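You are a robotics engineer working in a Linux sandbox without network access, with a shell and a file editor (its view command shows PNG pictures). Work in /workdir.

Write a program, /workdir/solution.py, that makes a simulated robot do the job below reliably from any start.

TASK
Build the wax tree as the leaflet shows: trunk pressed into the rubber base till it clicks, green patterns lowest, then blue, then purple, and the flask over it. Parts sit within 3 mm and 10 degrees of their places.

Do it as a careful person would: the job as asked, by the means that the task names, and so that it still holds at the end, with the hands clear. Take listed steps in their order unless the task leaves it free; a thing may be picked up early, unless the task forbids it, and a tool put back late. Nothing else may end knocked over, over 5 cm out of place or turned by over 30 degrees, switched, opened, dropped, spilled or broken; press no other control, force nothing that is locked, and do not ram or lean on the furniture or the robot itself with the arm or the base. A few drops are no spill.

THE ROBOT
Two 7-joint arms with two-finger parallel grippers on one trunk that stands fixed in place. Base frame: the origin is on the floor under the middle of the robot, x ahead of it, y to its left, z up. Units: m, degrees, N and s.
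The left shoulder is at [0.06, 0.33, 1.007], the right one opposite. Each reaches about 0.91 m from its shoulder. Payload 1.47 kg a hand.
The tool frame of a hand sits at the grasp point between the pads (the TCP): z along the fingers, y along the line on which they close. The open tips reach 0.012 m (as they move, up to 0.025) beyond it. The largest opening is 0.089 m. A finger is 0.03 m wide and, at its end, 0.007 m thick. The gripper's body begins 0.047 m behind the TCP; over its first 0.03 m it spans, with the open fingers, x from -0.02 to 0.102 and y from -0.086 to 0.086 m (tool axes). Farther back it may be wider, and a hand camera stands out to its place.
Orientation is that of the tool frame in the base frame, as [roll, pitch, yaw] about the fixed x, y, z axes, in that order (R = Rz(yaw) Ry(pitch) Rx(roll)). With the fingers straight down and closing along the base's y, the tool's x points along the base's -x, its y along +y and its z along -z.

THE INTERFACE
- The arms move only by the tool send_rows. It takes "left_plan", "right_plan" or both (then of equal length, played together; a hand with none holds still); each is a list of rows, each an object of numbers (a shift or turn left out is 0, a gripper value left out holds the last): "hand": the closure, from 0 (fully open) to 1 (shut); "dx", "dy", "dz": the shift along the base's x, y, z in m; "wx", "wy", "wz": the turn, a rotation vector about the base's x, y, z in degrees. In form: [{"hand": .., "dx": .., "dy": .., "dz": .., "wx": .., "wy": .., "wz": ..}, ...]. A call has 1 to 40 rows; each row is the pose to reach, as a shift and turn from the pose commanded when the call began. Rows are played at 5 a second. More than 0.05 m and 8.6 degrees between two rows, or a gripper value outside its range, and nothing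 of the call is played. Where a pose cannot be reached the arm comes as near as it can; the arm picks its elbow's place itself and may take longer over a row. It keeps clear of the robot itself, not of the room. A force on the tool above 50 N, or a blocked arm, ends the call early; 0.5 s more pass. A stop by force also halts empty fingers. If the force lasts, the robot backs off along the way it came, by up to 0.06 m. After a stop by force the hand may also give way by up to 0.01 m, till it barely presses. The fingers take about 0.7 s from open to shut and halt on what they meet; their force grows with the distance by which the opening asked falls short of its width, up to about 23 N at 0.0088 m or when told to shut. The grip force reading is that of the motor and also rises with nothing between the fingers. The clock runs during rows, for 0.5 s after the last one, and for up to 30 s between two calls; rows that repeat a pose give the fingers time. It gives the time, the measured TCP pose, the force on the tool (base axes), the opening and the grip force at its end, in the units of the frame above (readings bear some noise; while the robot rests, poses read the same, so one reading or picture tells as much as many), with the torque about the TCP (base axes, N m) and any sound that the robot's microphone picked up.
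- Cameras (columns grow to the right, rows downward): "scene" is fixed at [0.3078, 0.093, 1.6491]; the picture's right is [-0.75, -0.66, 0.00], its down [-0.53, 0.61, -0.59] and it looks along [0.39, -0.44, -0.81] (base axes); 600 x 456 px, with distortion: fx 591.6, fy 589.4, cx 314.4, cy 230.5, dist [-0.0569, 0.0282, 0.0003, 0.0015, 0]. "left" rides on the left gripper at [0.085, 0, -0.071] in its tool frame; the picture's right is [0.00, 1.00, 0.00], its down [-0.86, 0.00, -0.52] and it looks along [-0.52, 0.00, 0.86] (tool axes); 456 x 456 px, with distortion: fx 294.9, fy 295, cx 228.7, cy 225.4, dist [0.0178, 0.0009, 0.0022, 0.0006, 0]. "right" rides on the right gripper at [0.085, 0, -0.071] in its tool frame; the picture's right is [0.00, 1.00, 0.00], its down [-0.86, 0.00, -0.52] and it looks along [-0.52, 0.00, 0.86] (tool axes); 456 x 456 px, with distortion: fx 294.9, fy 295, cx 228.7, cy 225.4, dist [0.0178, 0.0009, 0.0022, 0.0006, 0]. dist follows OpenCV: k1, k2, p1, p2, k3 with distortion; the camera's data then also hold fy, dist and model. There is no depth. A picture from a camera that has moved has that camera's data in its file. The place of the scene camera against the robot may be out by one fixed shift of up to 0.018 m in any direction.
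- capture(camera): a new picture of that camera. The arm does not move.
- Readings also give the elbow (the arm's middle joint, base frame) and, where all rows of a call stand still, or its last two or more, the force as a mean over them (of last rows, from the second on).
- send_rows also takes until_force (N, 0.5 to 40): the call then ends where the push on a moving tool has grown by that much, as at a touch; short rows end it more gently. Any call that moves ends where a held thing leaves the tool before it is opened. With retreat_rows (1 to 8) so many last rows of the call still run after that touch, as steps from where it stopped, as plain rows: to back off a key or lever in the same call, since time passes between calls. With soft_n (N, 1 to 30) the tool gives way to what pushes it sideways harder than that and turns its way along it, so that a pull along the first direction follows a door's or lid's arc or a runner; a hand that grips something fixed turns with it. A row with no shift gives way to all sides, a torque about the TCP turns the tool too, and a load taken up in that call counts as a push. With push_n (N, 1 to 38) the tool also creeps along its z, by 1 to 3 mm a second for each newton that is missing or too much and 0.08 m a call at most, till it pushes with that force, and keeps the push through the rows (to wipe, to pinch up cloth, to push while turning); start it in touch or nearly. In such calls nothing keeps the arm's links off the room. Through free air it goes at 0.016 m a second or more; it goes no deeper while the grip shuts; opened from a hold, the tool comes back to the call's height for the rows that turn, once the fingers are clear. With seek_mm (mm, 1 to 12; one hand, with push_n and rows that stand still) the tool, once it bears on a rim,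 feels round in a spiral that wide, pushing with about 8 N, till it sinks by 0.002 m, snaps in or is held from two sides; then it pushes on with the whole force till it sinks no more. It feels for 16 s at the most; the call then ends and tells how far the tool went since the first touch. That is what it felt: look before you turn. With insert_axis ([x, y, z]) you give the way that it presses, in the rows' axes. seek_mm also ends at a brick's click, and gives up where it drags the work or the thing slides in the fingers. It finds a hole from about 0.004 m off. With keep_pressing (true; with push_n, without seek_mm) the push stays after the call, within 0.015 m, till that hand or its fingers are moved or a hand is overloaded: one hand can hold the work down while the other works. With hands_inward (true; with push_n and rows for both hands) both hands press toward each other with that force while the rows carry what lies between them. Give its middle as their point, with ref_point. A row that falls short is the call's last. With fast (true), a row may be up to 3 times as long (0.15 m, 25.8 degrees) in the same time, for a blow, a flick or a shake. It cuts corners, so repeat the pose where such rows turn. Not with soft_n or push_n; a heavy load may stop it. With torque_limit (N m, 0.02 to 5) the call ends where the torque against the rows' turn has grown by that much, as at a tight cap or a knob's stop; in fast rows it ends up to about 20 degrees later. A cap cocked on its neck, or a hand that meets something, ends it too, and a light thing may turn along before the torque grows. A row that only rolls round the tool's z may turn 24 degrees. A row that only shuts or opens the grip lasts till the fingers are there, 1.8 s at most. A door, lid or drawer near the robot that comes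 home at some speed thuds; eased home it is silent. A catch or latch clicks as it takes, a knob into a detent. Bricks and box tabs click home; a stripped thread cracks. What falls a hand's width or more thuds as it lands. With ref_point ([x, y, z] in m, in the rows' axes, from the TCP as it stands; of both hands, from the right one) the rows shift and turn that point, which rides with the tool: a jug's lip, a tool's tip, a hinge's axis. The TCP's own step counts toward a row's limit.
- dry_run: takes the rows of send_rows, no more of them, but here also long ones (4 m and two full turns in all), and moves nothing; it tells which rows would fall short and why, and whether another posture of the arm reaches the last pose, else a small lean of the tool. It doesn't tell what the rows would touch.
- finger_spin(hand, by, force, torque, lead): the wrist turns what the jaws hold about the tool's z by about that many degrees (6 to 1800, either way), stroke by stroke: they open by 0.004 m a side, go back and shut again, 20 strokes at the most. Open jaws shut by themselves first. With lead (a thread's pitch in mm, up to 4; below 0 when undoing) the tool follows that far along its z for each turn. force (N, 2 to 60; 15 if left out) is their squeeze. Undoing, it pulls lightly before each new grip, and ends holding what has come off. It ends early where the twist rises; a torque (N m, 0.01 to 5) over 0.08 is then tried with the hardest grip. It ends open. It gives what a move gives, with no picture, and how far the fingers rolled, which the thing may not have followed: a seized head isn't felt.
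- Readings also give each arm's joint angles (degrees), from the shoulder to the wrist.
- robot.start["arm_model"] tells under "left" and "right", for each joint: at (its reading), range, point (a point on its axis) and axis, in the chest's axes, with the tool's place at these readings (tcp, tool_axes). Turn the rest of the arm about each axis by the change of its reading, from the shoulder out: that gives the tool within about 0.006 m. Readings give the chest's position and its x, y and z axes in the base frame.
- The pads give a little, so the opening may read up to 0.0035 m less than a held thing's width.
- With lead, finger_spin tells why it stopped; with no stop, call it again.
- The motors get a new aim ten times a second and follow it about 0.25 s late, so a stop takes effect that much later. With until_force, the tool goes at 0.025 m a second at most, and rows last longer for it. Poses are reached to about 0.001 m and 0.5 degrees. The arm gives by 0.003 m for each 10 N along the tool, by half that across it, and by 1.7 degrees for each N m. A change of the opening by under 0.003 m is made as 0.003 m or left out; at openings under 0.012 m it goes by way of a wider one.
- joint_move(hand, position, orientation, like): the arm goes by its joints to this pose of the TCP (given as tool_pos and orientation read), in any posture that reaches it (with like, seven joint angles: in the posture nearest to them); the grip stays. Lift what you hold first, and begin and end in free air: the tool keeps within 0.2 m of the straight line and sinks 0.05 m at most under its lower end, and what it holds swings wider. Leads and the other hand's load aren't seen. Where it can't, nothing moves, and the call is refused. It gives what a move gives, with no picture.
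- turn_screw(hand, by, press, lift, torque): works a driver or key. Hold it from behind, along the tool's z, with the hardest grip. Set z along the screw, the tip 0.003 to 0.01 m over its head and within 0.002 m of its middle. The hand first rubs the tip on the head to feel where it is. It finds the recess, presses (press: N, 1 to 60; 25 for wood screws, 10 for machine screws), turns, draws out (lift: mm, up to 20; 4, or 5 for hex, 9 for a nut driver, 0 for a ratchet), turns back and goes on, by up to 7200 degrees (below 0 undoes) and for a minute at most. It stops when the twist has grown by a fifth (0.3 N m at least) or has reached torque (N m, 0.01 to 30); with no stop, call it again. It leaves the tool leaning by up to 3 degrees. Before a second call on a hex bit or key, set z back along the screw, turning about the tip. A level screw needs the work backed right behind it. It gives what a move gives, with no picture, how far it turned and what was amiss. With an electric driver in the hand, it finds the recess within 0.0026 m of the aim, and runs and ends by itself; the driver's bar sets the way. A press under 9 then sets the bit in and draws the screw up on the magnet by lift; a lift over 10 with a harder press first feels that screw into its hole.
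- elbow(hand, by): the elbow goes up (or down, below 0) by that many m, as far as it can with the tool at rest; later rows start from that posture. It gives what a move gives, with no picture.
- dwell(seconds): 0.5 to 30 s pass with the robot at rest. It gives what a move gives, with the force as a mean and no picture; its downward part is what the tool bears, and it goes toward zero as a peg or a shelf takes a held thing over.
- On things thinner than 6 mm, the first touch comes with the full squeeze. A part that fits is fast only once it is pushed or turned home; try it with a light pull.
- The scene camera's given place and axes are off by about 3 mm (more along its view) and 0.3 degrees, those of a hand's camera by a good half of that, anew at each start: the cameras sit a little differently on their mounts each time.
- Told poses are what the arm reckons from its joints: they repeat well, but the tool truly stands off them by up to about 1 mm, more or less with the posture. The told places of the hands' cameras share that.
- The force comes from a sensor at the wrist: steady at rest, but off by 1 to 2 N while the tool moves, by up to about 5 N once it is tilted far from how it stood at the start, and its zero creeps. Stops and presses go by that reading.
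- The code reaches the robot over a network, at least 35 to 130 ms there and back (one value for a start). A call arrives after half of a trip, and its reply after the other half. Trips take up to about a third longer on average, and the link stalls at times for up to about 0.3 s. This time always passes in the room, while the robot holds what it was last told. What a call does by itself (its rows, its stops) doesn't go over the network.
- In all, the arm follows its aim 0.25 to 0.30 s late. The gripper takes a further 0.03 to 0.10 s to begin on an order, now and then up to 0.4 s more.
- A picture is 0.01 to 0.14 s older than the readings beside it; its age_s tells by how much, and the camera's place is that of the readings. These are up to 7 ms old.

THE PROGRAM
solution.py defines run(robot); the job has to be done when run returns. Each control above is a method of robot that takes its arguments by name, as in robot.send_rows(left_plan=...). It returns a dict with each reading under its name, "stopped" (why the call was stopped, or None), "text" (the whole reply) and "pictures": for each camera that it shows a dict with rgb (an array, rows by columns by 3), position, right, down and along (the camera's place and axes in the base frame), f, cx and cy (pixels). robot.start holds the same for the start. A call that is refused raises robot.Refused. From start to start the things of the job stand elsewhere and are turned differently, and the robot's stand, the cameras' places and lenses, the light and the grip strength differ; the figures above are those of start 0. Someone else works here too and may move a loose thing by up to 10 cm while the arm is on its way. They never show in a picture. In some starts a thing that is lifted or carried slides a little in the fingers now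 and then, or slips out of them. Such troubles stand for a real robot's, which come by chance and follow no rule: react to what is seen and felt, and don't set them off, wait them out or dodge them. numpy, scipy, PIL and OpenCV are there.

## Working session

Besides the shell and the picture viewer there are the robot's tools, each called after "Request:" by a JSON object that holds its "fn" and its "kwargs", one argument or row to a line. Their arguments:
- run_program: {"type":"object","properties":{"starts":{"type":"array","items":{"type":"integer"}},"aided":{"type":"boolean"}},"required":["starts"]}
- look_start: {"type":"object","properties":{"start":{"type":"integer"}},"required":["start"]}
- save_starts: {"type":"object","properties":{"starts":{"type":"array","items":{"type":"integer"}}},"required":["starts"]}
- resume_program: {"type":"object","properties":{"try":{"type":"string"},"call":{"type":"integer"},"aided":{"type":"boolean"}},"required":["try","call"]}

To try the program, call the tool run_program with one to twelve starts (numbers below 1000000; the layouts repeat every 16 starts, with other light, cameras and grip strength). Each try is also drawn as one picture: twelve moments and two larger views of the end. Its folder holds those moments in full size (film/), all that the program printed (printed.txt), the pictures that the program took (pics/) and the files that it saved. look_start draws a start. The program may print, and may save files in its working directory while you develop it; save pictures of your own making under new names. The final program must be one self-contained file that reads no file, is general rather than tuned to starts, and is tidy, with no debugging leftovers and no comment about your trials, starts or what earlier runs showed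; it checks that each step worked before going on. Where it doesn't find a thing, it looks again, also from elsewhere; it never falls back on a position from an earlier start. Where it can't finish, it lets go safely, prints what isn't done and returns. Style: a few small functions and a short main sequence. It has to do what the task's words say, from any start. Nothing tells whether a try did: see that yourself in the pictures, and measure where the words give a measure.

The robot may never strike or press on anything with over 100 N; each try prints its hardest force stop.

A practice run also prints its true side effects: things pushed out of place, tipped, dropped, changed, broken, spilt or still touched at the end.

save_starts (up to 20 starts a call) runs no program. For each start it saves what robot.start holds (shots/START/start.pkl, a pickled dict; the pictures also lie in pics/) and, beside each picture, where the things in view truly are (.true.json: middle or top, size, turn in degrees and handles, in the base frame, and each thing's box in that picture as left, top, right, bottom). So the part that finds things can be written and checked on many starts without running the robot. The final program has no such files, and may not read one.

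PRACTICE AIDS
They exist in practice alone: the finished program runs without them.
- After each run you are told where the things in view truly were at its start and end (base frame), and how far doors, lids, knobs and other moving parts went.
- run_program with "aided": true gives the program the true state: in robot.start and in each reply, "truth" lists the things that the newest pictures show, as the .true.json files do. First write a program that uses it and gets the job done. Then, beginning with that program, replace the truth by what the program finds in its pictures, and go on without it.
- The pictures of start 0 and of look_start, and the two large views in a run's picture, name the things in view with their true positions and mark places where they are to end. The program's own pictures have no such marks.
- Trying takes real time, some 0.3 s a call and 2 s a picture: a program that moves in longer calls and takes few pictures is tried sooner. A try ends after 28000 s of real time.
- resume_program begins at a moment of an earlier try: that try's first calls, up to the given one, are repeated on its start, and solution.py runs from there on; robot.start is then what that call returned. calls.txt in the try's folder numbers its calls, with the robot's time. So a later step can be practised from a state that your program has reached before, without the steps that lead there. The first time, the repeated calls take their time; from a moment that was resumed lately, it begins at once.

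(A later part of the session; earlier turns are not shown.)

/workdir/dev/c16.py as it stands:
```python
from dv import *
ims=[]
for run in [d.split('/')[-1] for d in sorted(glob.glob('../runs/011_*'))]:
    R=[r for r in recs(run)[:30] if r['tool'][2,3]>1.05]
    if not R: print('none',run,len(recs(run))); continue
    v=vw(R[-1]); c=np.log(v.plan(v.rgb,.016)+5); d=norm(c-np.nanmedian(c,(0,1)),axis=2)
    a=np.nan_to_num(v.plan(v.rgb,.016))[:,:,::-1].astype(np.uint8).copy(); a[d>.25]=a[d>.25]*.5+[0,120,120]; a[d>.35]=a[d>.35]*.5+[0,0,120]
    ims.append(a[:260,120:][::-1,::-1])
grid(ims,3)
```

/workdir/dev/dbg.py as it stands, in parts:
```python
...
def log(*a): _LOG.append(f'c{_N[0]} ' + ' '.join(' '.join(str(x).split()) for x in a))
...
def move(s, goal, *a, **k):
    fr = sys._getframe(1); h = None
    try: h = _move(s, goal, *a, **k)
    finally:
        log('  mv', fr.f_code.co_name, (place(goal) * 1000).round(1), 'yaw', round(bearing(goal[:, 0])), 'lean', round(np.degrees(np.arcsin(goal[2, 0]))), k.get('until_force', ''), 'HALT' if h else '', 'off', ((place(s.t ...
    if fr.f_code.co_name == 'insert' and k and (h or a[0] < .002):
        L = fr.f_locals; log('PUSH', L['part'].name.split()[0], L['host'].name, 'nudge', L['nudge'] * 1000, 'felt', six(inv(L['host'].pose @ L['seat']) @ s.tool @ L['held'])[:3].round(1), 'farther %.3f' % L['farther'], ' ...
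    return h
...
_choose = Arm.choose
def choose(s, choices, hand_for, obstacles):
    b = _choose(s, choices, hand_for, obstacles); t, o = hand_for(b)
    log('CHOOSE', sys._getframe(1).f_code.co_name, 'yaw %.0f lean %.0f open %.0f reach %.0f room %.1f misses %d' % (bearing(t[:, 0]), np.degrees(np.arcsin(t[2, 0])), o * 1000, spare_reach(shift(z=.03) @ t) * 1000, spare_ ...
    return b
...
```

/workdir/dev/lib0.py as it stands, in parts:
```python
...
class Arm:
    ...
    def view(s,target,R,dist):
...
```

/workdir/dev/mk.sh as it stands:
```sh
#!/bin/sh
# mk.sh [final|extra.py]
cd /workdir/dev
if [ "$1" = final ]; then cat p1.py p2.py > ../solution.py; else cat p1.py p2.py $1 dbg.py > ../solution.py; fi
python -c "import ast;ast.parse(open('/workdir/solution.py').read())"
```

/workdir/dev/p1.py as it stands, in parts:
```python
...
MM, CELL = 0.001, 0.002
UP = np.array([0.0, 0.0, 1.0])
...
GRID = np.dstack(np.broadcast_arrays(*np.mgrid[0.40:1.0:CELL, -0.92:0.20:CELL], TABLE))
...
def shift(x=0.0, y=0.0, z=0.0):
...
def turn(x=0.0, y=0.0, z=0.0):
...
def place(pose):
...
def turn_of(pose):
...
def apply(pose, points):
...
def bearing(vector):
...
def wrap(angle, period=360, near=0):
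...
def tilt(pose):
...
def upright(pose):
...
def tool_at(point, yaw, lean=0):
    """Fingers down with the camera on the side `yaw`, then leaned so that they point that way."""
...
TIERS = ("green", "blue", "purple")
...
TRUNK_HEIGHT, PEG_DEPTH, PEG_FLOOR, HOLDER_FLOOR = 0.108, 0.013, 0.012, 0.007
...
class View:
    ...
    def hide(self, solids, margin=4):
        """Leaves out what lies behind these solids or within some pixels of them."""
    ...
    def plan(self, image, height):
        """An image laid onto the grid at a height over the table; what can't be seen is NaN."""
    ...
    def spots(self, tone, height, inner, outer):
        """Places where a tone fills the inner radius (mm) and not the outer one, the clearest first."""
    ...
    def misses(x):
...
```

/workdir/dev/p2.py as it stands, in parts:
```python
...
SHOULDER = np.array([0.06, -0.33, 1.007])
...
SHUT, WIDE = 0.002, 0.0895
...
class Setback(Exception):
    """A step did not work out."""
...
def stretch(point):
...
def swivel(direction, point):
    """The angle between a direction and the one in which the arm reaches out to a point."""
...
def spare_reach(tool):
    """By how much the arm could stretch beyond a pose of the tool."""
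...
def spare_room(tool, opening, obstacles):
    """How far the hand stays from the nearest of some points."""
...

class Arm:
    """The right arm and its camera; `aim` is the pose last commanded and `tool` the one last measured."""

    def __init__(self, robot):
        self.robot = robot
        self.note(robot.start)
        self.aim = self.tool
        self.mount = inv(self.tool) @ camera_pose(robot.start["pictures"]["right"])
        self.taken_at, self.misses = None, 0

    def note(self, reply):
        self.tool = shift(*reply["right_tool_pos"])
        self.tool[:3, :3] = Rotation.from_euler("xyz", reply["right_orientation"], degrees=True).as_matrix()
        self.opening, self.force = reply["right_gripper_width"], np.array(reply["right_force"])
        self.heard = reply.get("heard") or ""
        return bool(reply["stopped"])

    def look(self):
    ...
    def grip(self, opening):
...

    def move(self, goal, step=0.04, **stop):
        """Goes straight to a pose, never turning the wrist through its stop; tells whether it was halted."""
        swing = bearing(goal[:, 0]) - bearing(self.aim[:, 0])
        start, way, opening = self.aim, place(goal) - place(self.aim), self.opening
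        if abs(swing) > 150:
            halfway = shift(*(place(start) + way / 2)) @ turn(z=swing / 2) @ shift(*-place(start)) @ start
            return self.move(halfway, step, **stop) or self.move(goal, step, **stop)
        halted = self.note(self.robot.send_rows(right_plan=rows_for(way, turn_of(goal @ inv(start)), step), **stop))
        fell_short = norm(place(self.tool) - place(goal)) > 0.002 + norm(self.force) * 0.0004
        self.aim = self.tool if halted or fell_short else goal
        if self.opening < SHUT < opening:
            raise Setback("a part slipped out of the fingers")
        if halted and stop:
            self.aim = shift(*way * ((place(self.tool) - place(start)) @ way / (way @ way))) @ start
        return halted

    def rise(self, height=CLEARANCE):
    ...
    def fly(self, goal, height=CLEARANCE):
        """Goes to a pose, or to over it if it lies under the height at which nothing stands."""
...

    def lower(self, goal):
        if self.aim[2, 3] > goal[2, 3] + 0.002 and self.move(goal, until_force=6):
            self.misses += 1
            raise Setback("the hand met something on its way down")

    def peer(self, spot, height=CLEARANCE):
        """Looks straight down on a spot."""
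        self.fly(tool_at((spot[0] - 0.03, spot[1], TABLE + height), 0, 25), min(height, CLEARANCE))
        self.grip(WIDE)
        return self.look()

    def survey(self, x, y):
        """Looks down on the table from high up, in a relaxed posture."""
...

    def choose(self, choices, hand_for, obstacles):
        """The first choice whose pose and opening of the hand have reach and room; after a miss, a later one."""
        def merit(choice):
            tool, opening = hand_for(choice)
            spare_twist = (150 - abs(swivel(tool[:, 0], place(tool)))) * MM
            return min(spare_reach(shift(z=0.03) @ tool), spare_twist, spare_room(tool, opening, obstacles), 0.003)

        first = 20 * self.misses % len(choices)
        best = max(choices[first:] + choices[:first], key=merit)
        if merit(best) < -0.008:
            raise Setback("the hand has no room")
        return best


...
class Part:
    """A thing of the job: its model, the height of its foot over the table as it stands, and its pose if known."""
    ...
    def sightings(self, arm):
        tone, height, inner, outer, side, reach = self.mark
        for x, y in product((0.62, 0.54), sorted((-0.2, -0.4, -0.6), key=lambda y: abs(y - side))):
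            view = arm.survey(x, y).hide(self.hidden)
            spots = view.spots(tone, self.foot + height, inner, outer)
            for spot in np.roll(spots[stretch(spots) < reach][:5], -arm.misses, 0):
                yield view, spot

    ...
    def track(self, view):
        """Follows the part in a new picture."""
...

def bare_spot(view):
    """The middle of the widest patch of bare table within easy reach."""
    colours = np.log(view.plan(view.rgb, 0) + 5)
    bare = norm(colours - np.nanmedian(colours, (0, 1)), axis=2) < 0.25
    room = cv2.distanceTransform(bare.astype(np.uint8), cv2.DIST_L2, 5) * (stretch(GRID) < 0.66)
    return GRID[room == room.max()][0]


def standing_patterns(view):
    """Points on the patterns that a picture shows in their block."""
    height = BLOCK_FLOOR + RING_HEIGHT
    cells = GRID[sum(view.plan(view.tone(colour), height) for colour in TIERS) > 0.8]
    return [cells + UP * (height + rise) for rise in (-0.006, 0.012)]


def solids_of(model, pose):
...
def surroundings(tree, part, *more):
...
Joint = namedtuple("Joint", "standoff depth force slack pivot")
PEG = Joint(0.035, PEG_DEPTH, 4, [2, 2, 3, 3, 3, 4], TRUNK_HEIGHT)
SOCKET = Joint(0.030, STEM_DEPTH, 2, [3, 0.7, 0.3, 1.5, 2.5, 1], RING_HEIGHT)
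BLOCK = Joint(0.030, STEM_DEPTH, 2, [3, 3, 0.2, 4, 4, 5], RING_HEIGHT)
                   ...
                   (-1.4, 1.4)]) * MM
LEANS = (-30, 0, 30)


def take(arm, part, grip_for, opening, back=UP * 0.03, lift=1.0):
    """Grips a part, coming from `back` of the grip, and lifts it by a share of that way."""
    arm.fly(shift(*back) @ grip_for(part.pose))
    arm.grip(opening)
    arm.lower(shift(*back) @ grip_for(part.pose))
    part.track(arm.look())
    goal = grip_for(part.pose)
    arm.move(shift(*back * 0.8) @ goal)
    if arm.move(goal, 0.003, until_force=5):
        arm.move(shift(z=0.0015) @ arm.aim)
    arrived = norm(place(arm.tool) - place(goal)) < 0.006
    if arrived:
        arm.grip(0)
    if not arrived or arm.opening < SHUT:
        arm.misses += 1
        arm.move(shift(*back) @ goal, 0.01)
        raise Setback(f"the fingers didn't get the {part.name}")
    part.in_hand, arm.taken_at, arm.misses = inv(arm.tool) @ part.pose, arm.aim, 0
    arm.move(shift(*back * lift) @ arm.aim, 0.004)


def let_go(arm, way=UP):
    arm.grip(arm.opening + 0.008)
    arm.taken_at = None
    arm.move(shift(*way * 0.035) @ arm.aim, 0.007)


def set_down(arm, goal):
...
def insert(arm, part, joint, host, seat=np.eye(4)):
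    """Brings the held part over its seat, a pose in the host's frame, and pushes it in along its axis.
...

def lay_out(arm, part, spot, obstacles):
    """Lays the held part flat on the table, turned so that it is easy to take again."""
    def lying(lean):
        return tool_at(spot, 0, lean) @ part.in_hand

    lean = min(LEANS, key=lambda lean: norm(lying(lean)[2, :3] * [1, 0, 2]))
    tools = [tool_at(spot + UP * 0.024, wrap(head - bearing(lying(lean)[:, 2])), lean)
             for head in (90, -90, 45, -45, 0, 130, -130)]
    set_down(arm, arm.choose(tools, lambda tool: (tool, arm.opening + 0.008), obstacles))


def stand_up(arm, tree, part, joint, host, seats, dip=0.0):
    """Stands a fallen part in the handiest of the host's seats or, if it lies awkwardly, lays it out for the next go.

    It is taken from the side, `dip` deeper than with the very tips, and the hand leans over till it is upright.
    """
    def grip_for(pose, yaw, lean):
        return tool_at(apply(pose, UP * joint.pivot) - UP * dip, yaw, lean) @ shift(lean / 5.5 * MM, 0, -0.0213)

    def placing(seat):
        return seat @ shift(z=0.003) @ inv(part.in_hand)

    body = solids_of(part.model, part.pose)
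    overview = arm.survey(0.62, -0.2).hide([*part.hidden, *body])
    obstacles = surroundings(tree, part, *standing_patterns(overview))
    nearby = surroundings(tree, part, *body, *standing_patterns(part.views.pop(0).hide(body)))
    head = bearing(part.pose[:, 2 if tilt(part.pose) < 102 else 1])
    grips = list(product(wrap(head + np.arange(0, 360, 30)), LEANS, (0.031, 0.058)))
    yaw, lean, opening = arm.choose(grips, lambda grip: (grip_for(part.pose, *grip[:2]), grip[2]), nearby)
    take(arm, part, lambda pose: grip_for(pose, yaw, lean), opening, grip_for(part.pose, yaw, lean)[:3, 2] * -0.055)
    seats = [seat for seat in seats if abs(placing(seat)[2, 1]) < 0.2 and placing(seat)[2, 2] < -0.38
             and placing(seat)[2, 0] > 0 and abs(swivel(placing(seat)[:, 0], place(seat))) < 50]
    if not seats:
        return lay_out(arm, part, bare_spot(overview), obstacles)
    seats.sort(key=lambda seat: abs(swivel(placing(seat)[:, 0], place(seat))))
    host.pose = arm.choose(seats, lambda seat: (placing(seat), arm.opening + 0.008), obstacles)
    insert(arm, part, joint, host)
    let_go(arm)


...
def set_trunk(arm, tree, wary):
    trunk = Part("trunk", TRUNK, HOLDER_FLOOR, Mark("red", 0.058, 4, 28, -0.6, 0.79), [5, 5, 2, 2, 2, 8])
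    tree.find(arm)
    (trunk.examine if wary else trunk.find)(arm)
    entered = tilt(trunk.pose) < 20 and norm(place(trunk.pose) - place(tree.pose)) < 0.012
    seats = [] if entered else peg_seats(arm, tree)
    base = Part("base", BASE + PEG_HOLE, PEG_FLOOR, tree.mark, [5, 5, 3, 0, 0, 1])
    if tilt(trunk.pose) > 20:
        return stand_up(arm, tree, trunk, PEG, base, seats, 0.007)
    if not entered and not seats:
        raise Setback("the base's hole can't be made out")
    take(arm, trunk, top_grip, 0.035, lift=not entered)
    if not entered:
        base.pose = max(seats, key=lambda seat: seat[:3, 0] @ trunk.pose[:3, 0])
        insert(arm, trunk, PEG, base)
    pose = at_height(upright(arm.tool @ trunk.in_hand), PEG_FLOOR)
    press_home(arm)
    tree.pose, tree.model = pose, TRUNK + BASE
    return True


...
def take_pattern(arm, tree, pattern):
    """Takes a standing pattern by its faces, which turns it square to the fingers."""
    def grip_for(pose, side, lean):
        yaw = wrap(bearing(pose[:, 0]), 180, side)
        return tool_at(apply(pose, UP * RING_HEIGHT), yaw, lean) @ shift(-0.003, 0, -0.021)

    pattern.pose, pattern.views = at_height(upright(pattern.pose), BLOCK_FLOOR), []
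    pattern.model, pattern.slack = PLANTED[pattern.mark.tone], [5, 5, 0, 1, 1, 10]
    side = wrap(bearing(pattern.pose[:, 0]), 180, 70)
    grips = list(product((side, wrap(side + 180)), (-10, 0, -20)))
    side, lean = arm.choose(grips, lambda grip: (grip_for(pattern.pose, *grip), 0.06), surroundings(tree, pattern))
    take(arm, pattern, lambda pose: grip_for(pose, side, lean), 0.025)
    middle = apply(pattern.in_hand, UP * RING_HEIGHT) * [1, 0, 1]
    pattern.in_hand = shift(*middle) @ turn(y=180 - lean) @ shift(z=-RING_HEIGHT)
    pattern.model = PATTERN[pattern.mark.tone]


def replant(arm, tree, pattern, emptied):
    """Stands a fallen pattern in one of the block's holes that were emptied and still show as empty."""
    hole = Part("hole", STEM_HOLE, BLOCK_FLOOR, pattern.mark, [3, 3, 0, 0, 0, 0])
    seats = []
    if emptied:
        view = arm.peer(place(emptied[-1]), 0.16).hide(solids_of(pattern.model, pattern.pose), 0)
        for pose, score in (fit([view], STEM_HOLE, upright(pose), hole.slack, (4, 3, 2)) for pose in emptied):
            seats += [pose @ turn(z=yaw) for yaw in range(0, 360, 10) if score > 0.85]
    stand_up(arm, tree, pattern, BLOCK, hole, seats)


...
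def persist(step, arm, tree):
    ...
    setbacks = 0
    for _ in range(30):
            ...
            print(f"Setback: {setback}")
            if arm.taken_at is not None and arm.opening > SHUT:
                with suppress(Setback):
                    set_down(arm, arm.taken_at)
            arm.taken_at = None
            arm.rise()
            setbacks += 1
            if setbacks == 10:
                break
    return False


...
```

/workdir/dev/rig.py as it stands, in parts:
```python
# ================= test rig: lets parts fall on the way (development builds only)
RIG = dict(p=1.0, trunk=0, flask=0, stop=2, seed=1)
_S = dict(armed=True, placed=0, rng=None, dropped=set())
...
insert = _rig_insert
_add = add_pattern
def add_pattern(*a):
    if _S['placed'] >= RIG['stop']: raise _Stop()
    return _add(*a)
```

View /workdir/v/m.png

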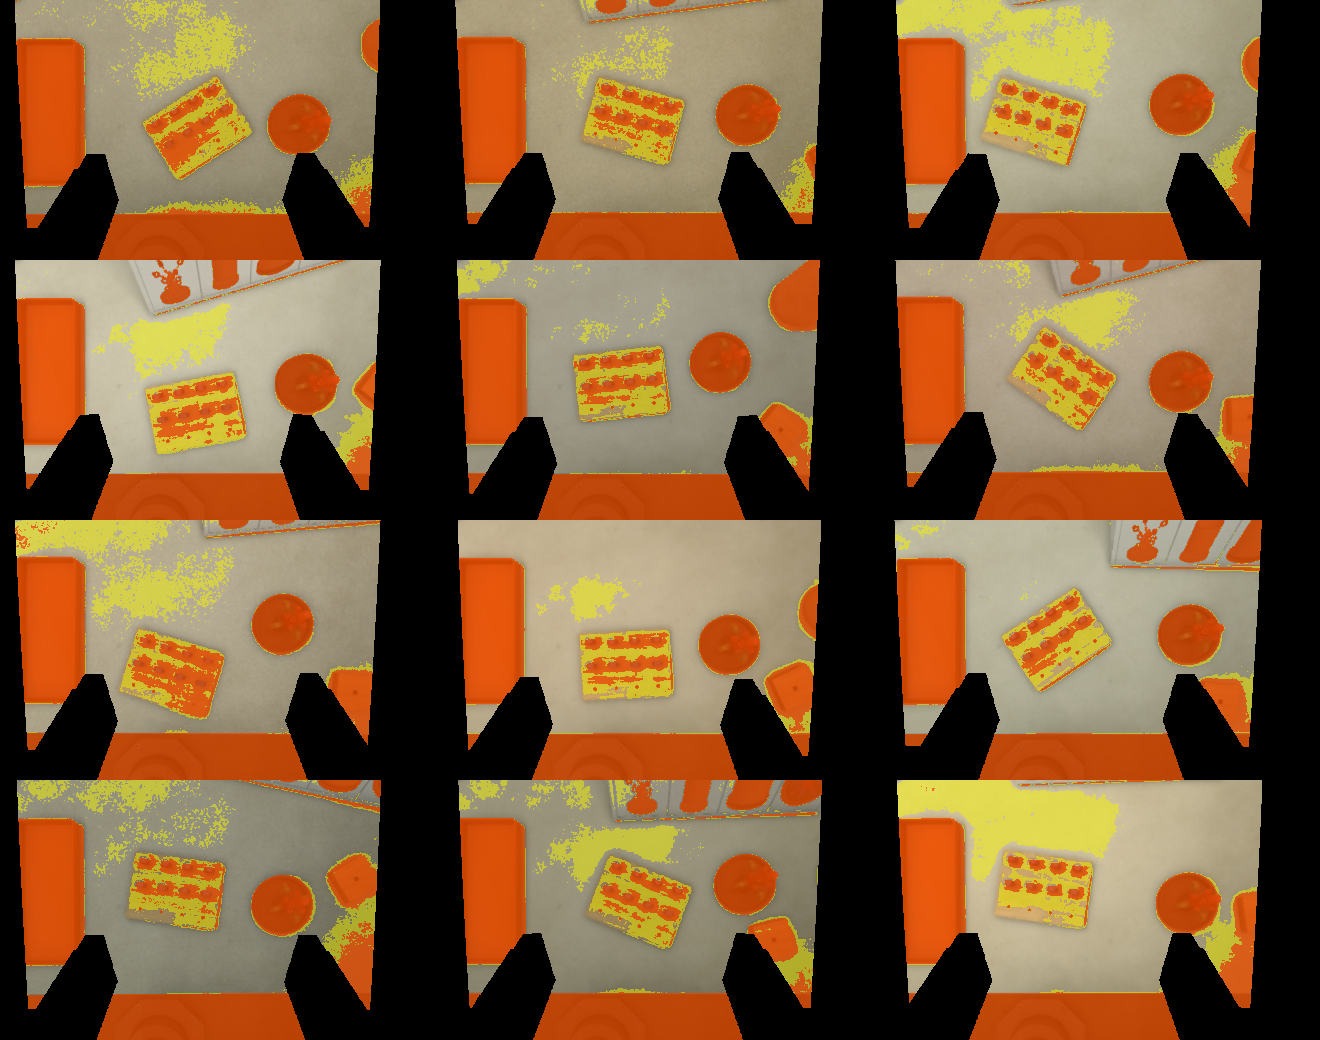

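```bash
cd /workdir/dev && cp p2.py p2_v2.py && python - <<'EOF'
s=open('p2.py').read()
def rep(a,b,n=1):
    global s
    assert s.count(a)>=1,(a,s.count(a))
    if n==1: assert s.count(a)==1,(a,s.count(a))
    s=s.replace(a,b)
def between(a,b,new):
    global s
    i=s.index(a); j=s.index(b,i); s=s[:i]+new+s[j:]
rep("self.taken_at, self.misses = None, 0","self.taken_at, self.misses = None, []")
rep("""        self.heard = reply.get("heard") or ""
""","""        self.holding = self.opening > SHUT and reply["right_grasp_force"] > 0.5
        self.squeeze, self.heard = reply["right_grasp_force"], reply.get("heard") or ""
""")
rep("""    def move(self, goal, step""",'''    def pinch(self):
        """Closes across a ring a little farther each time till it is just held, as a firm grip would crush it."""
        for opening in np.arange(22.5, 19, -0.25) * MM:
            self.grip(0.027)
            self.grip(opening)
            if self.squeeze > 1.1:
                return

    def move(self, goal, step''')
rep("start, way, opening = self.aim, place(goal) - place(self.aim), self.opening","start, way, held = self.aim, place(goal) - place(self.aim), self.holding")
rep("""        if self.opening < SHUT < opening:
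            raise Setback("a part slipped out of the fingers")
        if halted and stop:
""","""        if held and not self.holding:
            raise Setback("a part slipped out of the fingers")
        if halted and not stop:
            raise Setback("the arm was stopped on its way")
        if halted:
""")
between("    def lower(self","    def peer(",'''    def lower(self, goal):
        if self.aim[2, 3] > goal[2, 3] + 0.002 and self.move(goal, until_force=6):
            raise Setback("the hand met something on its way down")

''')
between("    def choose(self","\n\n# ----",'''    def choose(self, choices, hand_for, opening, obstacles):
        """The first choice whose pose of the hand has reach and room, and where no grip has missed before."""
        def merit(choice):
            tool = hand_for(choice)
            spare_twist = (150 - 100 * max(tool[2, 0], 0) - abs(swivel(tool[:, 0], place(tool)))) * MM
            spare = min(spare_reach(shift(z=0.03) @ tool), spare_twist, spare_room(tool, opening, obstacles), 0.003)
            return spare - 0.005 * sum(alike(tool, miss) for miss in self.misses)

        best = max(choices, key=merit)
        if merit(best) < -0.012:
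            raise Setback("the hand has no room")
        return best
''')
rep("class Arm:",'''def alike(pose, other):
    return norm(place(pose) - place(other)) < 0.008 and norm(turn_of(pose @ inv(other))) < 8


class Arm:''')
rep("-arm.misses, 0)","-len(arm.misses), 0)")
between("def bare_spot(","def standing_patterns",'''def table_top(view):
    """The middle of the widest patch of bare table within easy reach, and low points on all that stands there."""
    colours = np.log(view.plan(view.rgb, 0.016) + 5)
    colours -= np.nanmedian(colours, (0, 1))
    oddness = norm(colours - 0.8 * colours.mean(2, keepdims=True), axis=2)
    room = cv2.distanceTransform((oddness < 0.16).astype(np.uint8), cv2.DIST_L2, 5) * (stretch(GRID) < 0.6)
    return GRID[room == room.max()][0], GRID[::2, ::2][oddness[::2, ::2] > 0.16] + UP * 0.012


''')
rep("PEG = Joint(0.035, PEG_DEPTH, 4, [2, 2, 3, 3, 3, 4], TRUNK_HEIGHT)","PEG = Joint(0.035, PEG_DEPTH, 4, [2, 2, 3, 3, 3, 4], TRUNK_HEIGHT - 0.004)")
rep("LEANS = (-30, 0, 30)\n","""# Ways to take a fallen part, as the hand's turn from where its foot points and the hand's lean, the best first.
APPROACHES = [(side + skew, lean) for skew in (0, 25, -25) for side, lean in
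              ((0, 62), (0, 47), (0, 25), (0, 0), (180, 0), (180, -30), (0, -30), (180, 30), (180, 55))]
""")
between("def take(arm","def let_go",'''def take(arm, part, grip_for, opening, back=UP * 0.03, lift=1.0, leeway=0.006, gently=False):
    """Grips a part, coming from `back` of the grip and at most `leeway` short, and lifts it by a share of that way."""
    arm.misses.append(grip_for(part.pose))
    arm.fly(shift(*back) @ grip_for(part.pose))
    arm.grip(opening)
    arm.lower(shift(*back) @ grip_for(part.pose))
    part.track(arm.look())
    goal = grip_for(part.pose)
    arm.move(shift(*back * 0.8) @ goal)
    if arm.move(goal, 0.003, until_force=5):
        arm.move(shift(z=0.0015) @ arm.aim)
    if norm(place(arm.tool) - place(goal)) < leeway:
        arm.pinch() if gently else arm.grip(0)
    if not arm.holding:
        arm.move(shift(*back) @ goal, 0.01)
        raise Setback(f"the fingers didn't get the {part.name}")
    arm.misses.pop()
    part.in_hand, arm.taken_at = inv(arm.tool) @ part.pose, arm.aim
    arm.move(shift(*back * lift) @ arm.aim, 0.004)


''')
between("def lay_out(","\n\n# ----",'''def lay_out(arm, part, spot, obstacles):
    """Lays the held part on the table with its foot low and pointing away from the arm."""
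    lean = min(range(-32, 63, 2), key=lambda lean: abs(tilt(tool_at(spot, 0, lean) @ part.in_hand) - 80))
    lying = tool_at(UP * 0, 0, lean) @ part.in_hand
    middle = apply(lying, UP * part.mark.height)
    tools = [shift(*spot) @ turn(z=bearing(SHOULDER - spot) + swing - bearing(lying[:, 2]))
             @ tool_at((*-middle[:2], 0.024), 0, lean) for swing in (0, 20, -20, 40, -40, 55, -55, 90, -90, 130, -130)]
    set_down(arm, arm.choose(tools, lambda tool: tool, arm.opening + 0.008, obstacles))


def stand_up(arm, tree, part, joint, host, seats, gently=False):
    """Stands a fallen part in the handiest of the host's seats or, if it lies awkwardly, lays it out for the next go.

    The hand leans far over to take it from behind its head, and leans back till it is upright.
    """
    def grip_for(approach, pose):
        point, (side, lean) = apply(pose, UP * joint.pivot) - UP * (0 if gently else 0.003), approach
        return tool_at(point, foot + side, lean) @ shift(lean / 5.5 * MM, 0, -0.0213)

    def placing(seat):
        return seat @ shift(z=0.003) @ inv(part.in_hand)

    body, foot = solids_of(part.model, part.pose), bearing(-part.pose[:, 2])
    if tilt(part.pose) > 150:
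        foot = wrap(bearing(part.pose[:, 0]), 180, bearing(place(part.pose) - SHOULDER))
    overview = arm.survey(0.54, -0.3).hide([*part.hidden, *body])
    spot, clutter = table_top(overview)
    obstacles = surroundings(tree, part, clutter, *standing_patterns(overview))
    nearby = surroundings(tree, part, clutter, *standing_patterns(part.views.pop(0).hide(body)))
    approach = arm.choose(APPROACHES, partial(grip_for, pose=part.pose), 0.031, nearby)
    take(arm, part, partial(grip_for, approach), 0.031, UP * 0.05, leeway=0.011, gently=gently)
    seats = [seat for seat in seats if abs(placing(seat)[2, 1]) < 0.2 and placing(seat)[2, 2] < -0.81]
    if not seats:
        return lay_out(arm, part, spot, obstacles)
    seats.sort(key=lambda seat: abs(swivel(placing(seat)[:, 0], place(seat))))
    host.pose = arm.choose(seats, placing, arm.opening + 0.008, obstacles)
    insert(arm, part, joint, host)
    let_go(arm)
''')
rep("return stand_up(arm, tree, trunk, PEG, base, seats, 0.007)","return stand_up(arm, tree, trunk, PEG, base, seats)")
rep("side, lean = arm.choose(grips, lambda grip: (grip_for(pattern.pose, *grip), 0.06), surroundings(tree, pattern))","side, lean = arm.choose(grips, lambda grip: grip_for(pattern.pose, *grip), 0.06, surroundings(tree, pattern))")
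rep("    stand_up(arm, tree, pattern, BLOCK, hole, seats)","    stand_up(arm, tree, pattern, BLOCK, hole, seats, gently=abs(pattern.pose[2, 1]) > 0.6)")
rep("""            if arm.taken_at is not None and arm.opening > SHUT:
                with suppress(Setback):
                    set_down(arm, arm.taken_at)
            arm.taken_at = None
            arm.rise()
""","""            with suppress(Setback):
                if arm.taken_at is not None and arm.opening > SHUT:
                    set_down(arm, arm.taken_at)
            with suppress(Setback):
                arm.taken_at = None
                arm.rise()
""")
open('p2.py','w').write(s)
d=open('dbg.py').read()
d=d.replace("def choose(s, choices, hand_for, obstacles):\n    b = _choose(s, choices, hand_for, obstacles); t, o = hand_for(b)","def choose(s, choices, hand_for, o, obstacles):\n    b = _choose(s, choices, hand_for, o, obstacles); t = hand_for(b)").replace("* 1000, s.misses))","* 1000, len(s.misses)), b if len(b) == 2 else '')").replace("'w', s.opening,","'w', s.opening, s.squeeze,")
open('dbg.py','w').write(d)
EOF
sed -i 's/d=norm(c-np.nanmedian(c,(0,1)),axis=2)/c-=np.nanmedian(c,(0,1)); d=norm(c-.8*c.mean(2,keepdims=True),axis=2)/; s/d>.25/d>.13/g; s/d>.35/d>.19/g' c16.py && python c16.py && echo drawn
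```

```text
drawn
```

View /workdir/v/m.png

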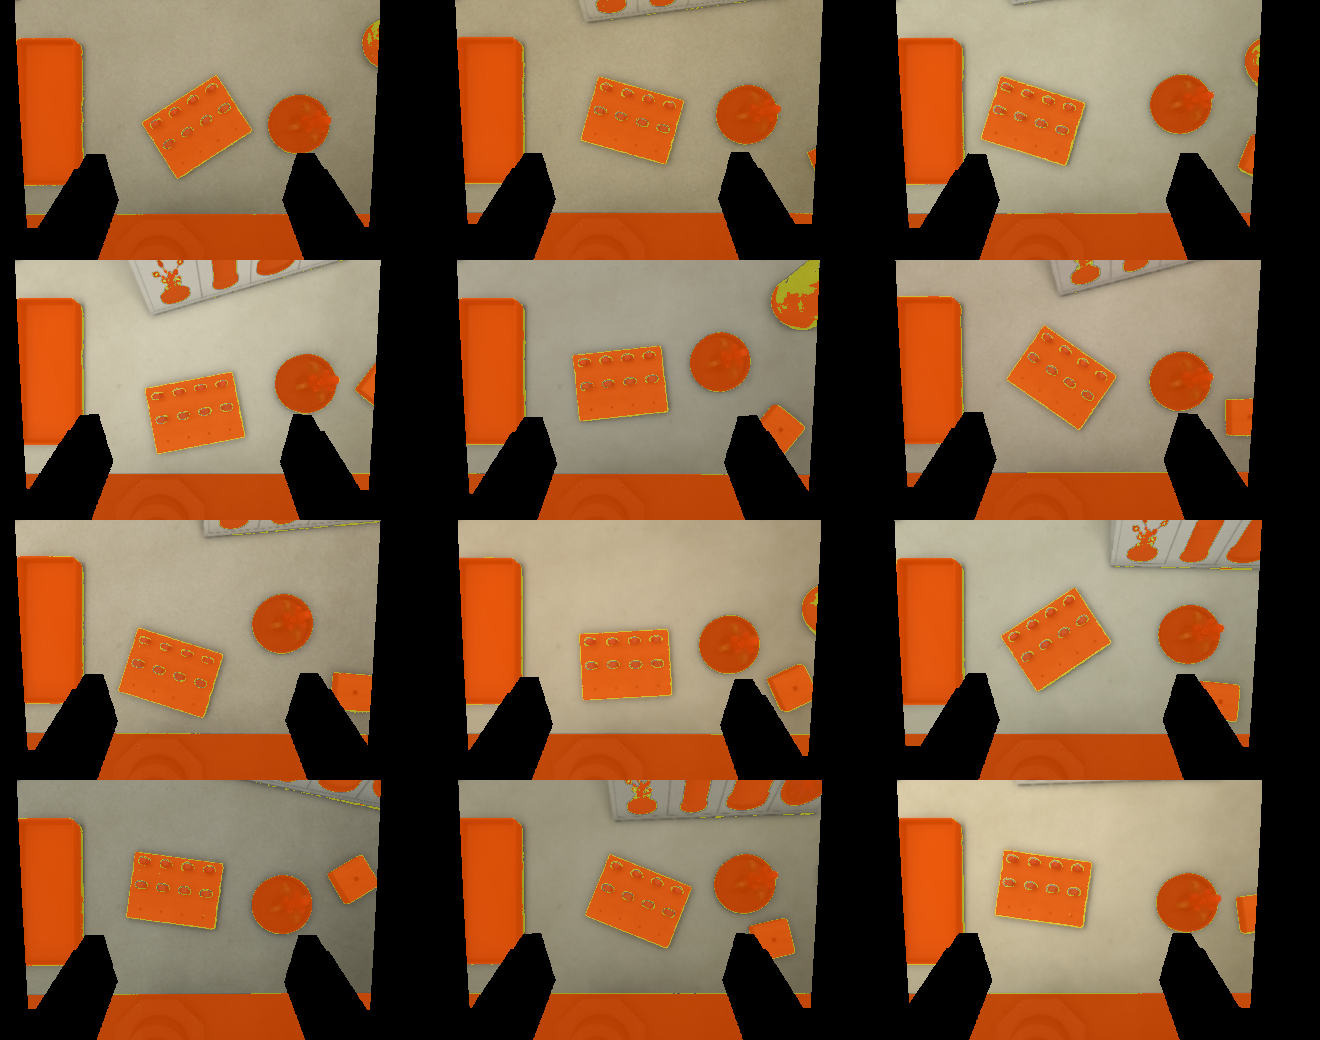

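```bash
cd /workdir/dev && cat > ed.py <<'EOF'
class F:
    def __init__(s,f): s.f=f; s.s=open(f).read()
    def rep(s,a,b):
        assert s.s.count(a)==1,(a,s.s.count(a)); s.s=s.s.replace(a,b); open(s.f,'w').write(s.s)
    def between(s,a,b,new):
        i=s.s.index(a); j=s.s.index(b,i); s.s=s.s[:i]+new+s.s[j:]; open(s.f,'w').write(s.s)
EOF
python - <<'EOF'
from ed import F
f=F('p2.py')
f.rep("        if held and not self.holding:","        if held and not self.holding and self.taken_at is not None:")
f.rep("""    if norm(place(arm.tool) - place(goal)) < leeway:
        arm.pinch() if gently else arm.grip(0)
    if not arm.holding:
""","""    arrived = norm(place(arm.tool) - place(goal)) < leeway
    if arrived and gently:
        arm.pinch()
    elif arrived:
        arm.grip(0)
    if not (arrived and arm.holding):
""")
r=F('rig.py')
r.rep("stop=2, seed=1","stop=1, seed=2")
r.between("_add = add_pattern","    return _add(*a)","""_add = add_pattern; _ORIG = {}
_sight = Part.sightings
def _sightings(s, arm):
    first = s.mark.tone in TIERS and s.mark.tone not in _ORIG
    for view, spot in _sight(s, arm):
        if first: _ORIG[s.mark.tone] = [p for p in view.spots(s.mark.tone, .03, 2, 17) if stretch(p) < .79][:4]; first = False
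        if _S['armed'] or all(norm(spot - p) > .012 for p in _ORIG.get(s.mark.tone, [])): yield view, spot
Part.sightings = _sightings
_tp = take_pattern
def take_pattern(arm, tree, p):
    _tp(arm, tree, p); _ORIG[p.mark.tone] = [q for q in _ORIG[p.mark.tone] if norm((q - place(p.pose))[:2]) > .012]
if not RIG['flask']: set_flask = lambda *a: True
def add_pattern(*a):
    if _S['placed'] >= RIG['stop']: _S['placed'] = 0; return True
""")
EOF
./mk.sh rig.py; cat > lg.sh <<'EOF'
#!/bin/sh
# lg.sh RUN [width]
cd /workdir/runs
for d in $1*; do echo "== $d"; grep -E "DROP|CHOOSE (stand_up|lay_out)|fit examine|crack|PUSH [a-z]* (hole|base)|PRINT|EXC" $d/log.txt | grep -v "rig drop" | sed -E 's/ d \[.*//; s/ v[0-9,]+ / /; s/ misses [0-9]+//; s/ yaw [-0-9.]+ head/ head/; s/fit examine/EX/; s/CHOOSE //; s/PRINT //; s/ farther.*//' | cut -c1-${2:-110}; done
EOF
chmod +x lg.sh
```

```text
(no output)
```

Request:
{"fn": "run_program", "kwargs": {
  "starts": [0,1,2,3,4,5],
  "aided": true
}}

```text
start 0: the program ran to its end; ended at 2721 s after 1619 calls; force stops 0; side effects: none; picture: runs/015_start0/film.png
truly, at the start (base frame, m): rubber sprue base middle [0.668, -0.398, 0.752], turned -84.0 degrees; wax band pattern middle [0.593, -0.167, 0.763], turned -57.0 degrees; wax band pattern middle [0.616, -0.202, 0.763], turned -57.0 degrees; wax band pattern middle [0.639, -0.238, 0.763], turned -57.0 degrees; wax band pattern middle [0.661, -0.273, 0.763], turned -57.0 degrees; wax signet pattern middle [0.632, -0.142, 0.764], turned -57.0 degrees; wax signet pattern middle [0.655, -0.177, 0.764], turned -57.0 degrees; wax signet pattern middle [0.677, -0.213, 0.764], turned -57.0 degrees; wax signet pattern middle [0.7, -0.248, 0.764], turned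 -57.0 degrees; wax bezel pattern middle [0.671, -0.117, 0.766], turned -57.0 degrees; wax bezel pattern middle [0.694, -0.153, 0.766], turned -57.0 degrees; wax bezel pattern middle [0.716, -0.188, 0.766], turned -57.0 degrees; wax bezel pattern middle [0.739, -0.223, 0.766], turned -57.0 degrees; casting flask middle [0.838, -0.587, 0.805], turned -115.0 degrees; wax sprue trunk middle [0.643, -0.614, 0.801], turned -89.0 degrees; trunk holder middle [0.643, -0.614, 0.75], turned -89.0 degrees
truly, at the end (base frame, m): rubber sprue base middle [0.67, -0.399, 0.752], turned -84.0 degrees; wax band pattern middle [0.597, -0.16, 0.763], turned -59.0 degrees; wax band pattern middle [0.618, -0.197, 0.763], turned -59.0 degrees; wax band pattern middle [0.64, -0.233, 0.763], turned -59.0 degrees; wax band pattern middle [0.629, -0.393, 0.752], turned -29.0 degrees; wax signet pattern middle [0.571, -0.31, 0.744], turned -88.0 degrees; wax signet pattern middle [0.658, -0.175, 0.764], turned -36.0 degrees; wax signet pattern middle [0.679, -0.209, 0.764], turned -59.0 degrees; wax signet pattern middle [0.701, -0.245, 0.764], turned -59.0 degrees; wax bezel pattern middle [0.675, -0.114, 0.766], turned -61.0 degrees; wax bezel pattern middle [0.697, -0.15, 0.766], turned -59.0 degrees; wax bezel pattern middle [0.719, -0.186, 0.766], turned -59.0 degrees; wax bezel pattern middle [0.74, -0.222, 0.766], turned -59.0 degrees; casting flask middle [0.838, -0.587, 0.805], turned -115.0 degrees; wax sprue trunk middle [0.67, -0.399, 0.806], turned -83.0 degrees; pattern block middle [0.668, -0.191, 0.748], turned -59.0 degrees
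c1619 Not done: setting the blue patterns, setting the purple patterns, putting the flask over the tree
c1619 pics 292 setbacks 5 real s 2571

start 1: the program ran to its end; ended at 2985 s after 1745 calls; force stops 0; side effects: none; picture: runs/015_start1/film.png
truly, at the start (base frame, m): rubber sprue base middle [0.705, -0.38, 0.752], turned -90.0 degrees; wax band pattern middle [0.606, -0.135, 0.763], turned -99.0 degrees; wax band pattern middle [0.599, -0.177, 0.763], turned -99.0 degrees; wax band pattern middle [0.592, -0.218, 0.763], turned -99.0 degrees; wax band pattern middle [0.585, -0.26, 0.763], turned -99.0 degrees; wax signet pattern middle [0.651, -0.143, 0.764], turned -99.0 degrees; wax signet pattern middle [0.644, -0.184, 0.764], turned -99.0 degrees; wax signet pattern middle [0.637, -0.226, 0.764], turned -99.0 degrees; wax signet pattern middle [0.631, -0.267, 0.764], turned -99.0 degrees; wax bezel pattern middle [0.696, -0.15, 0.766], turned -99.0 degrees; wax bezel pattern middle [0.69, -0.192, 0.766], turned -99.0 degrees; wax bezel pattern middle [0.683, -0.233, 0.766], turned -99.0 degrees; wax bezel pattern middle [0.676, -0.275, 0.766], turned -99.0 degrees; casting flask middle [0.804, -0.509, 0.805], turned -85.0 degrees; wax sprue trunk middle [0.607, -0.591, 0.801], turned -84.0 degrees; trunk holder middle [0.607, -0.591, 0.75], turned -84.0 degrees
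truly, at the end (base frame, m): rubber sprue base middle [0.707, -0.382, 0.752], turned -89.0 degrees; wax band pattern middle [0.608, -0.134, 0.763], turned -99.0 degrees; wax band pattern middle [0.601, -0.175, 0.763], turned -99.0 degrees; wax band pattern middle [0.594, -0.217, 0.763], turned -99.0 degrees; wax band pattern middle [0.691, -0.367, 0.791], turned 125.0 degrees; wax signet pattern middle [0.684, -0.382, 0.819], turned 7.0 degrees; wax signet pattern middle [0.646, -0.183, 0.764], turned -99.0 degrees; wax signet pattern middle [0.64, -0.224, 0.764], turned -99.0 degrees; wax signet pattern middle [0.633, -0.265, 0.764], turned -88.0 degrees; wax bezel pattern middle [0.69, -0.398, 0.846], turned 44.0 degrees; wax bezel pattern middle [0.692, -0.19, 0.766], turned -99.0 degrees; wax bezel pattern middle [0.685, -0.231, 0.766], turned -99.0 degrees; wax bezel pattern middle [0.679, -0.273, 0.766], turned -99.0 degrees; casting flask middle [0.804, -0.509, 0.805], turned -85.0 degrees; wax sprue trunk middle [0.707, -0.382, 0.806], turned -89.0 degrees; trunk holder middle [0.607, -0.591, 0.75], turned -84.0 degrees
c1745 The wax tree is built.
c1745 pics 397 setbacks 12 real s 3152

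start 2: the program ran to its end; ended at 619 s after 419 calls; force stops 0; side effects: none; picture: runs/015_start2/film.png
truly, at the start (base frame, m): rubber sprue base middle [0.708, -0.366, 0.752], turned -114.0 degrees; wax band pattern middle [0.587, -0.069, 0.763], turned -107.0 degrees; wax band pattern middle [0.575, -0.109, 0.763], turned -107.0 degrees; wax band pattern middle [0.563, -0.149, 0.763], turned -107.0 degrees; wax band pattern middle [0.55, -0.189, 0.763], turned -107.0 degrees; wax signet pattern middle [0.631, -0.083, 0.764], turned -107.0 degrees; wax signet pattern middle [0.619, -0.123, 0.764], turned -107.0 degrees; wax signet pattern middle [0.606, -0.163, 0.764], turned -107.0 degrees; wax signet pattern middle [0.594, -0.203, 0.764], turned -107.0 degrees; wax bezel pattern middle [0.675, -0.096, 0.766], turned -107.0 degrees; wax bezel pattern middle [0.663, -0.136, 0.766], turned -107.0 degrees; wax bezel pattern middle [0.65, -0.176, 0.766], turned -107.0 degrees; wax bezel pattern middle [0.638, -0.216, 0.766], turned -107.0 degrees; casting flask middle [0.794, -0.65, 0.805], turned -123.0 degrees; wax sprue trunk middle [0.576, -0.509, 0.801], turned -94.0 degrees; trunk holder middle [0.576, -0.509, 0.75], turned -94.0 degrees
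truly, at the end (base frame, m): rubber sprue base middle [0.705, -0.365, 0.752], turned -114.0 degrees; wax band pattern middle [0.587, -0.069, 0.763], turned -107.0 degrees; wax band pattern middle [0.575, -0.109, 0.763], turned -107.0 degrees; wax band pattern middle [0.563, -0.149, 0.763], turned -107.0 degrees; wax band pattern middle [0.671, -0.366, 0.752], turned -92.0 degrees; wax signet pattern middle [0.631, -0.083, 0.764], turned -107.0 degrees; wax signet pattern middle [0.619, -0.123, 0.764], turned -107.0 degrees; wax signet pattern middle [0.606, -0.163, 0.764], turned -107.0 degrees; wax signet pattern middle [0.594, -0.203, 0.764], turned -107.0 degrees; wax bezel pattern middle [0.675, -0.096, 0.766], turned -107.0 degrees; wax bezel pattern middle [0.663, -0.136, 0.766], turned -107.0 degrees; wax bezel pattern middle [0.65, -0.176, 0.766], turned -107.0 degrees; wax bezel pattern middle [0.638, -0.216, 0.766], turned -107.0 degrees; casting flask middle [0.794, -0.65, 0.805], turned -123.0 degrees; wax sprue trunk middle [0.705, -0.365, 0.806], turned -114.0 degrees; trunk holder middle [0.576, -0.509, 0.75], turned -94.0 degrees
c419 Not done: setting the green patterns, setting the blue patterns, setting the purple patterns, putting the flask over the tree
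c419 pics 93 setbacks 10 real s 580

start 3: the program ran to its end; ended at 980 s after 588 calls; force stops 0; side effects: none; picture: runs/015_start3/film.png
truly, at the start (base frame, m): rubber sprue base middle [0.663, -0.378, 0.752], turned -82.0 degrees; wax band pattern middle [0.58, -0.114, 0.763], turned -87.0 degrees; wax band pattern middle [0.583, -0.155, 0.763], turned -87.0 degrees; wax band pattern middle [0.585, -0.197, 0.763], turned -87.0 degrees; wax band pattern middle [0.588, -0.239, 0.763], turned -87.0 degrees; wax signet pattern middle [0.626, -0.111, 0.764], turned -87.0 degrees; wax signet pattern middle [0.629, -0.153, 0.764], turned -87.0 degrees; wax signet pattern middle [0.631, -0.195, 0.764], turned -87.0 degrees; wax signet pattern middle [0.634, -0.236, 0.764], turned -87.0 degrees; wax bezel pattern middle [0.672, -0.108, 0.766], turned -87.0 degrees; wax bezel pattern middle [0.675, -0.15, 0.766], turned -87.0 degrees; wax bezel pattern middle [0.677, -0.192, 0.766], turned -87.0 degrees; wax bezel pattern middle [0.68, -0.234, 0.766], turned -87.0 degrees; casting flask middle [0.747, -0.59, 0.805], turned -62.0 degrees; wax sprue trunk middle [0.584, -0.513, 0.801], turned -65.0 degrees; trunk holder middle [0.584, -0.513, 0.75], turned -65.0 degrees
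truly, at the end (base frame, m): rubber sprue base middle [0.664, -0.379, 0.752], turned -82.0 degrees; wax band pattern middle [0.583, -0.114, 0.763], turned -87.0 degrees; wax band pattern middle [0.647, -0.367, 0.791], turned -31.0 degrees; wax band pattern middle [0.588, -0.198, 0.763], turned -87.0 degrees; wax band pattern middle [0.591, -0.241, 0.763], turned -87.0 degrees; wax signet pattern middle [0.629, -0.111, 0.764], turned -87.0 degrees; wax signet pattern middle [0.632, -0.153, 0.764], turned -81.0 degrees; wax signet pattern middle [0.656, -0.272, 0.744], turned -115.0 degrees; wax signet pattern middle [0.638, -0.237, 0.764], turned -86.0 degrees; wax bezel pattern middle [0.674, -0.108, 0.766], turned -87.0 degrees; wax bezel pattern middle [0.677, -0.15, 0.766], turned -87.0 degrees; wax bezel pattern middle [0.679, -0.192, 0.766], turned -87.0 degrees; wax bezel pattern middle [0.682, -0.233, 0.766], turned -87.0 degrees; casting flask middle [0.747, -0.59, 0.805], turned -62.0 degrees; wax sprue trunk middle [0.664, -0.379, 0.806], turned -82.0 degrees; pattern block middle [0.634, -0.174, 0.748], turned -86.0 degrees
c588 Not done: setting the blue patterns, setting the purple patterns, putting the flask over the tree
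c588 pics 147 setbacks 12 real s 921

start 4: the program ran to its end; ended at 848 s after 461 calls; force stops 0; side effects: none; picture: runs/015_start4/film.png
truly, at the start (base frame, m): rubber sprue base middle [0.688, -0.374, 0.752], turned -56.0 degrees; wax band pattern middle [0.6, -0.073, 0.763], turned -102.0 degrees; wax band pattern middle [0.592, -0.114, 0.763], turned -102.0 degrees; wax band pattern middle [0.583, -0.155, 0.763], turned -102.0 degrees; wax band pattern middle [0.575, -0.196, 0.763], turned -102.0 degrees; wax signet pattern middle [0.645, -0.082, 0.764], turned -102.0 degrees; wax signet pattern middle [0.637, -0.123, 0.764], turned -102.0 degrees; wax signet pattern middle [0.628, -0.164, 0.764], turned -102.0 degrees; wax signet pattern middle [0.62, -0.205, 0.764], turned -102.0 degrees; wax bezel pattern middle [0.69, -0.091, 0.766], turned -102.0 degrees; wax bezel pattern middle [0.682, -0.132, 0.766], turned -102.0 degrees; wax bezel pattern middle [0.673, -0.174, 0.766], turned -102.0 degrees; wax bezel pattern middle [0.665, -0.215, 0.766], turned -102.0 degrees; casting flask middle [0.68, -0.671, 0.805], turned -67.0 degrees; wax sprue trunk middle [0.599, -0.55, 0.801], turned -93.0 degrees; trunk holder middle [0.599, -0.55, 0.75], turned -93.0 degrees
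truly, at the end (base frame, m): rubber sprue base middle [0.688, -0.374, 0.752], turned -56.0 degrees; wax band pattern middle [0.6, -0.073, 0.763], turned -102.0 degrees; wax band pattern middle [0.592, -0.114, 0.763], turned -102.0 degrees; wax band pattern middle [0.581, -0.42, 0.748], turned -15.0 degrees; wax band pattern middle [0.575, -0.196, 0.763], turned -102.0 degrees; wax signet pattern middle [0.645, -0.082, 0.764], turned -102.0 degrees; wax signet pattern middle [0.637, -0.123, 0.764], turned -102.0 degrees; wax signet pattern middle [0.628, -0.164, 0.764], turned -102.0 degrees; wax signet pattern middle [0.62, -0.206, 0.764], turned -102.0 degrees; wax bezel pattern middle [0.69, -0.091, 0.766], turned -102.0 degrees; wax bezel pattern middle [0.682, -0.133, 0.766], turned -102.0 degrees; wax bezel pattern middle [0.673, -0.174, 0.766], turned -102.0 degrees; wax bezel pattern middle [0.665, -0.215, 0.766], turned -102.0 degrees; casting flask middle [0.68, -0.671, 0.805], turned -67.0 degrees; wax sprue trunk middle [0.688, -0.374, 0.806], turned -56.0 degrees; trunk holder middle [0.599, -0.55, 0.75], turned -93.0 degrees
c461 Not done: setting the green patterns, setting the blue patterns, setting the purple patterns, putting the flask over the tree
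c461 pics 127 setbacks 10 real s 1021

start 5: the program ran to its end; ended at 1793 s after 1027 calls; force stops 0; side effects: none; picture: runs/015_start5/film.png
truly, at the start (base frame, m): rubber sprue base middle [0.688, -0.417, 0.752], turned -83.0 degrees; wax band pattern middle [0.607, -0.126, 0.763], turned -56.0 degrees; wax band pattern middle [0.63, -0.161, 0.763], turned -56.0 degrees; wax band pattern middle [0.654, -0.196, 0.763], turned -56.0 degrees; wax band pattern middle [0.677, -0.231, 0.763], turned -56.0 degrees; wax signet pattern middle [0.646, -0.1, 0.764], turned -56.0 degrees; wax signet pattern middle [0.669, -0.135, 0.764], turned -56.0 degrees; wax signet pattern middle [0.692, -0.17, 0.764], turned -56.0 degrees; wax signet pattern middle [0.715, -0.205, 0.764], turned -56.0 degrees; wax bezel pattern middle [0.684, -0.075, 0.766], turned -56.0 degrees; wax bezel pattern middle [0.707, -0.11, 0.766], turned -56.0 degrees; wax bezel pattern middle [0.73, -0.145, 0.766], turned -56.0 degrees; wax bezel pattern middle [0.754, -0.18, 0.766], turned -56.0 degrees; casting flask middle [0.731, -0.642, 0.805], turned -93.0 degrees; wax sprue trunk middle [0.557, -0.479, 0.801], turned -96.0 degrees; trunk holder middle [0.557, -0.479, 0.75], turned -96.0 degrees
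truly, at the end (base frame, m): rubber sprue base middle [0.69, -0.42, 0.752], turned -83.0 degrees; wax band pattern middle [0.608, -0.126, 0.763], turned -56.0 degrees; wax band pattern middle [0.631, -0.161, 0.763], turned -56.0 degrees; wax band pattern middle [0.653, -0.196, 0.763], turned -77.0 degrees; wax band pattern middle [0.652, -0.396, 0.764], turned -32.0 degrees; wax signet pattern middle [0.646, -0.101, 0.764], turned -56.0 degrees; wax signet pattern middle [0.687, -0.398, 0.819], turned 107.0 degrees; wax signet pattern middle [0.693, -0.172, 0.764], turned -47.0 degrees; wax signet pattern middle [0.716, -0.206, 0.764], turned -56.0 degrees; wax bezel pattern middle [0.676, -0.438, 0.847], turned 53.0 degrees; wax bezel pattern middle [0.708, -0.11, 0.766], turned -56.0 degrees; wax bezel pattern middle [0.731, -0.145, 0.766], turned -56.0 degrees; wax bezel pattern middle [0.754, -0.18, 0.766], turned -56.0 degrees; casting flask middle [0.729, -0.642, 0.805], turned -94.0 degrees; wax sprue trunk middle [0.69, -0.42, 0.806], turned -83.0 degrees; trunk holder middle [0.556, -0.479, 0.75], turned -96.0 degrees
c1027 The wax tree is built.
c1027 pics 210 setbacks 9 real s 1739
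```

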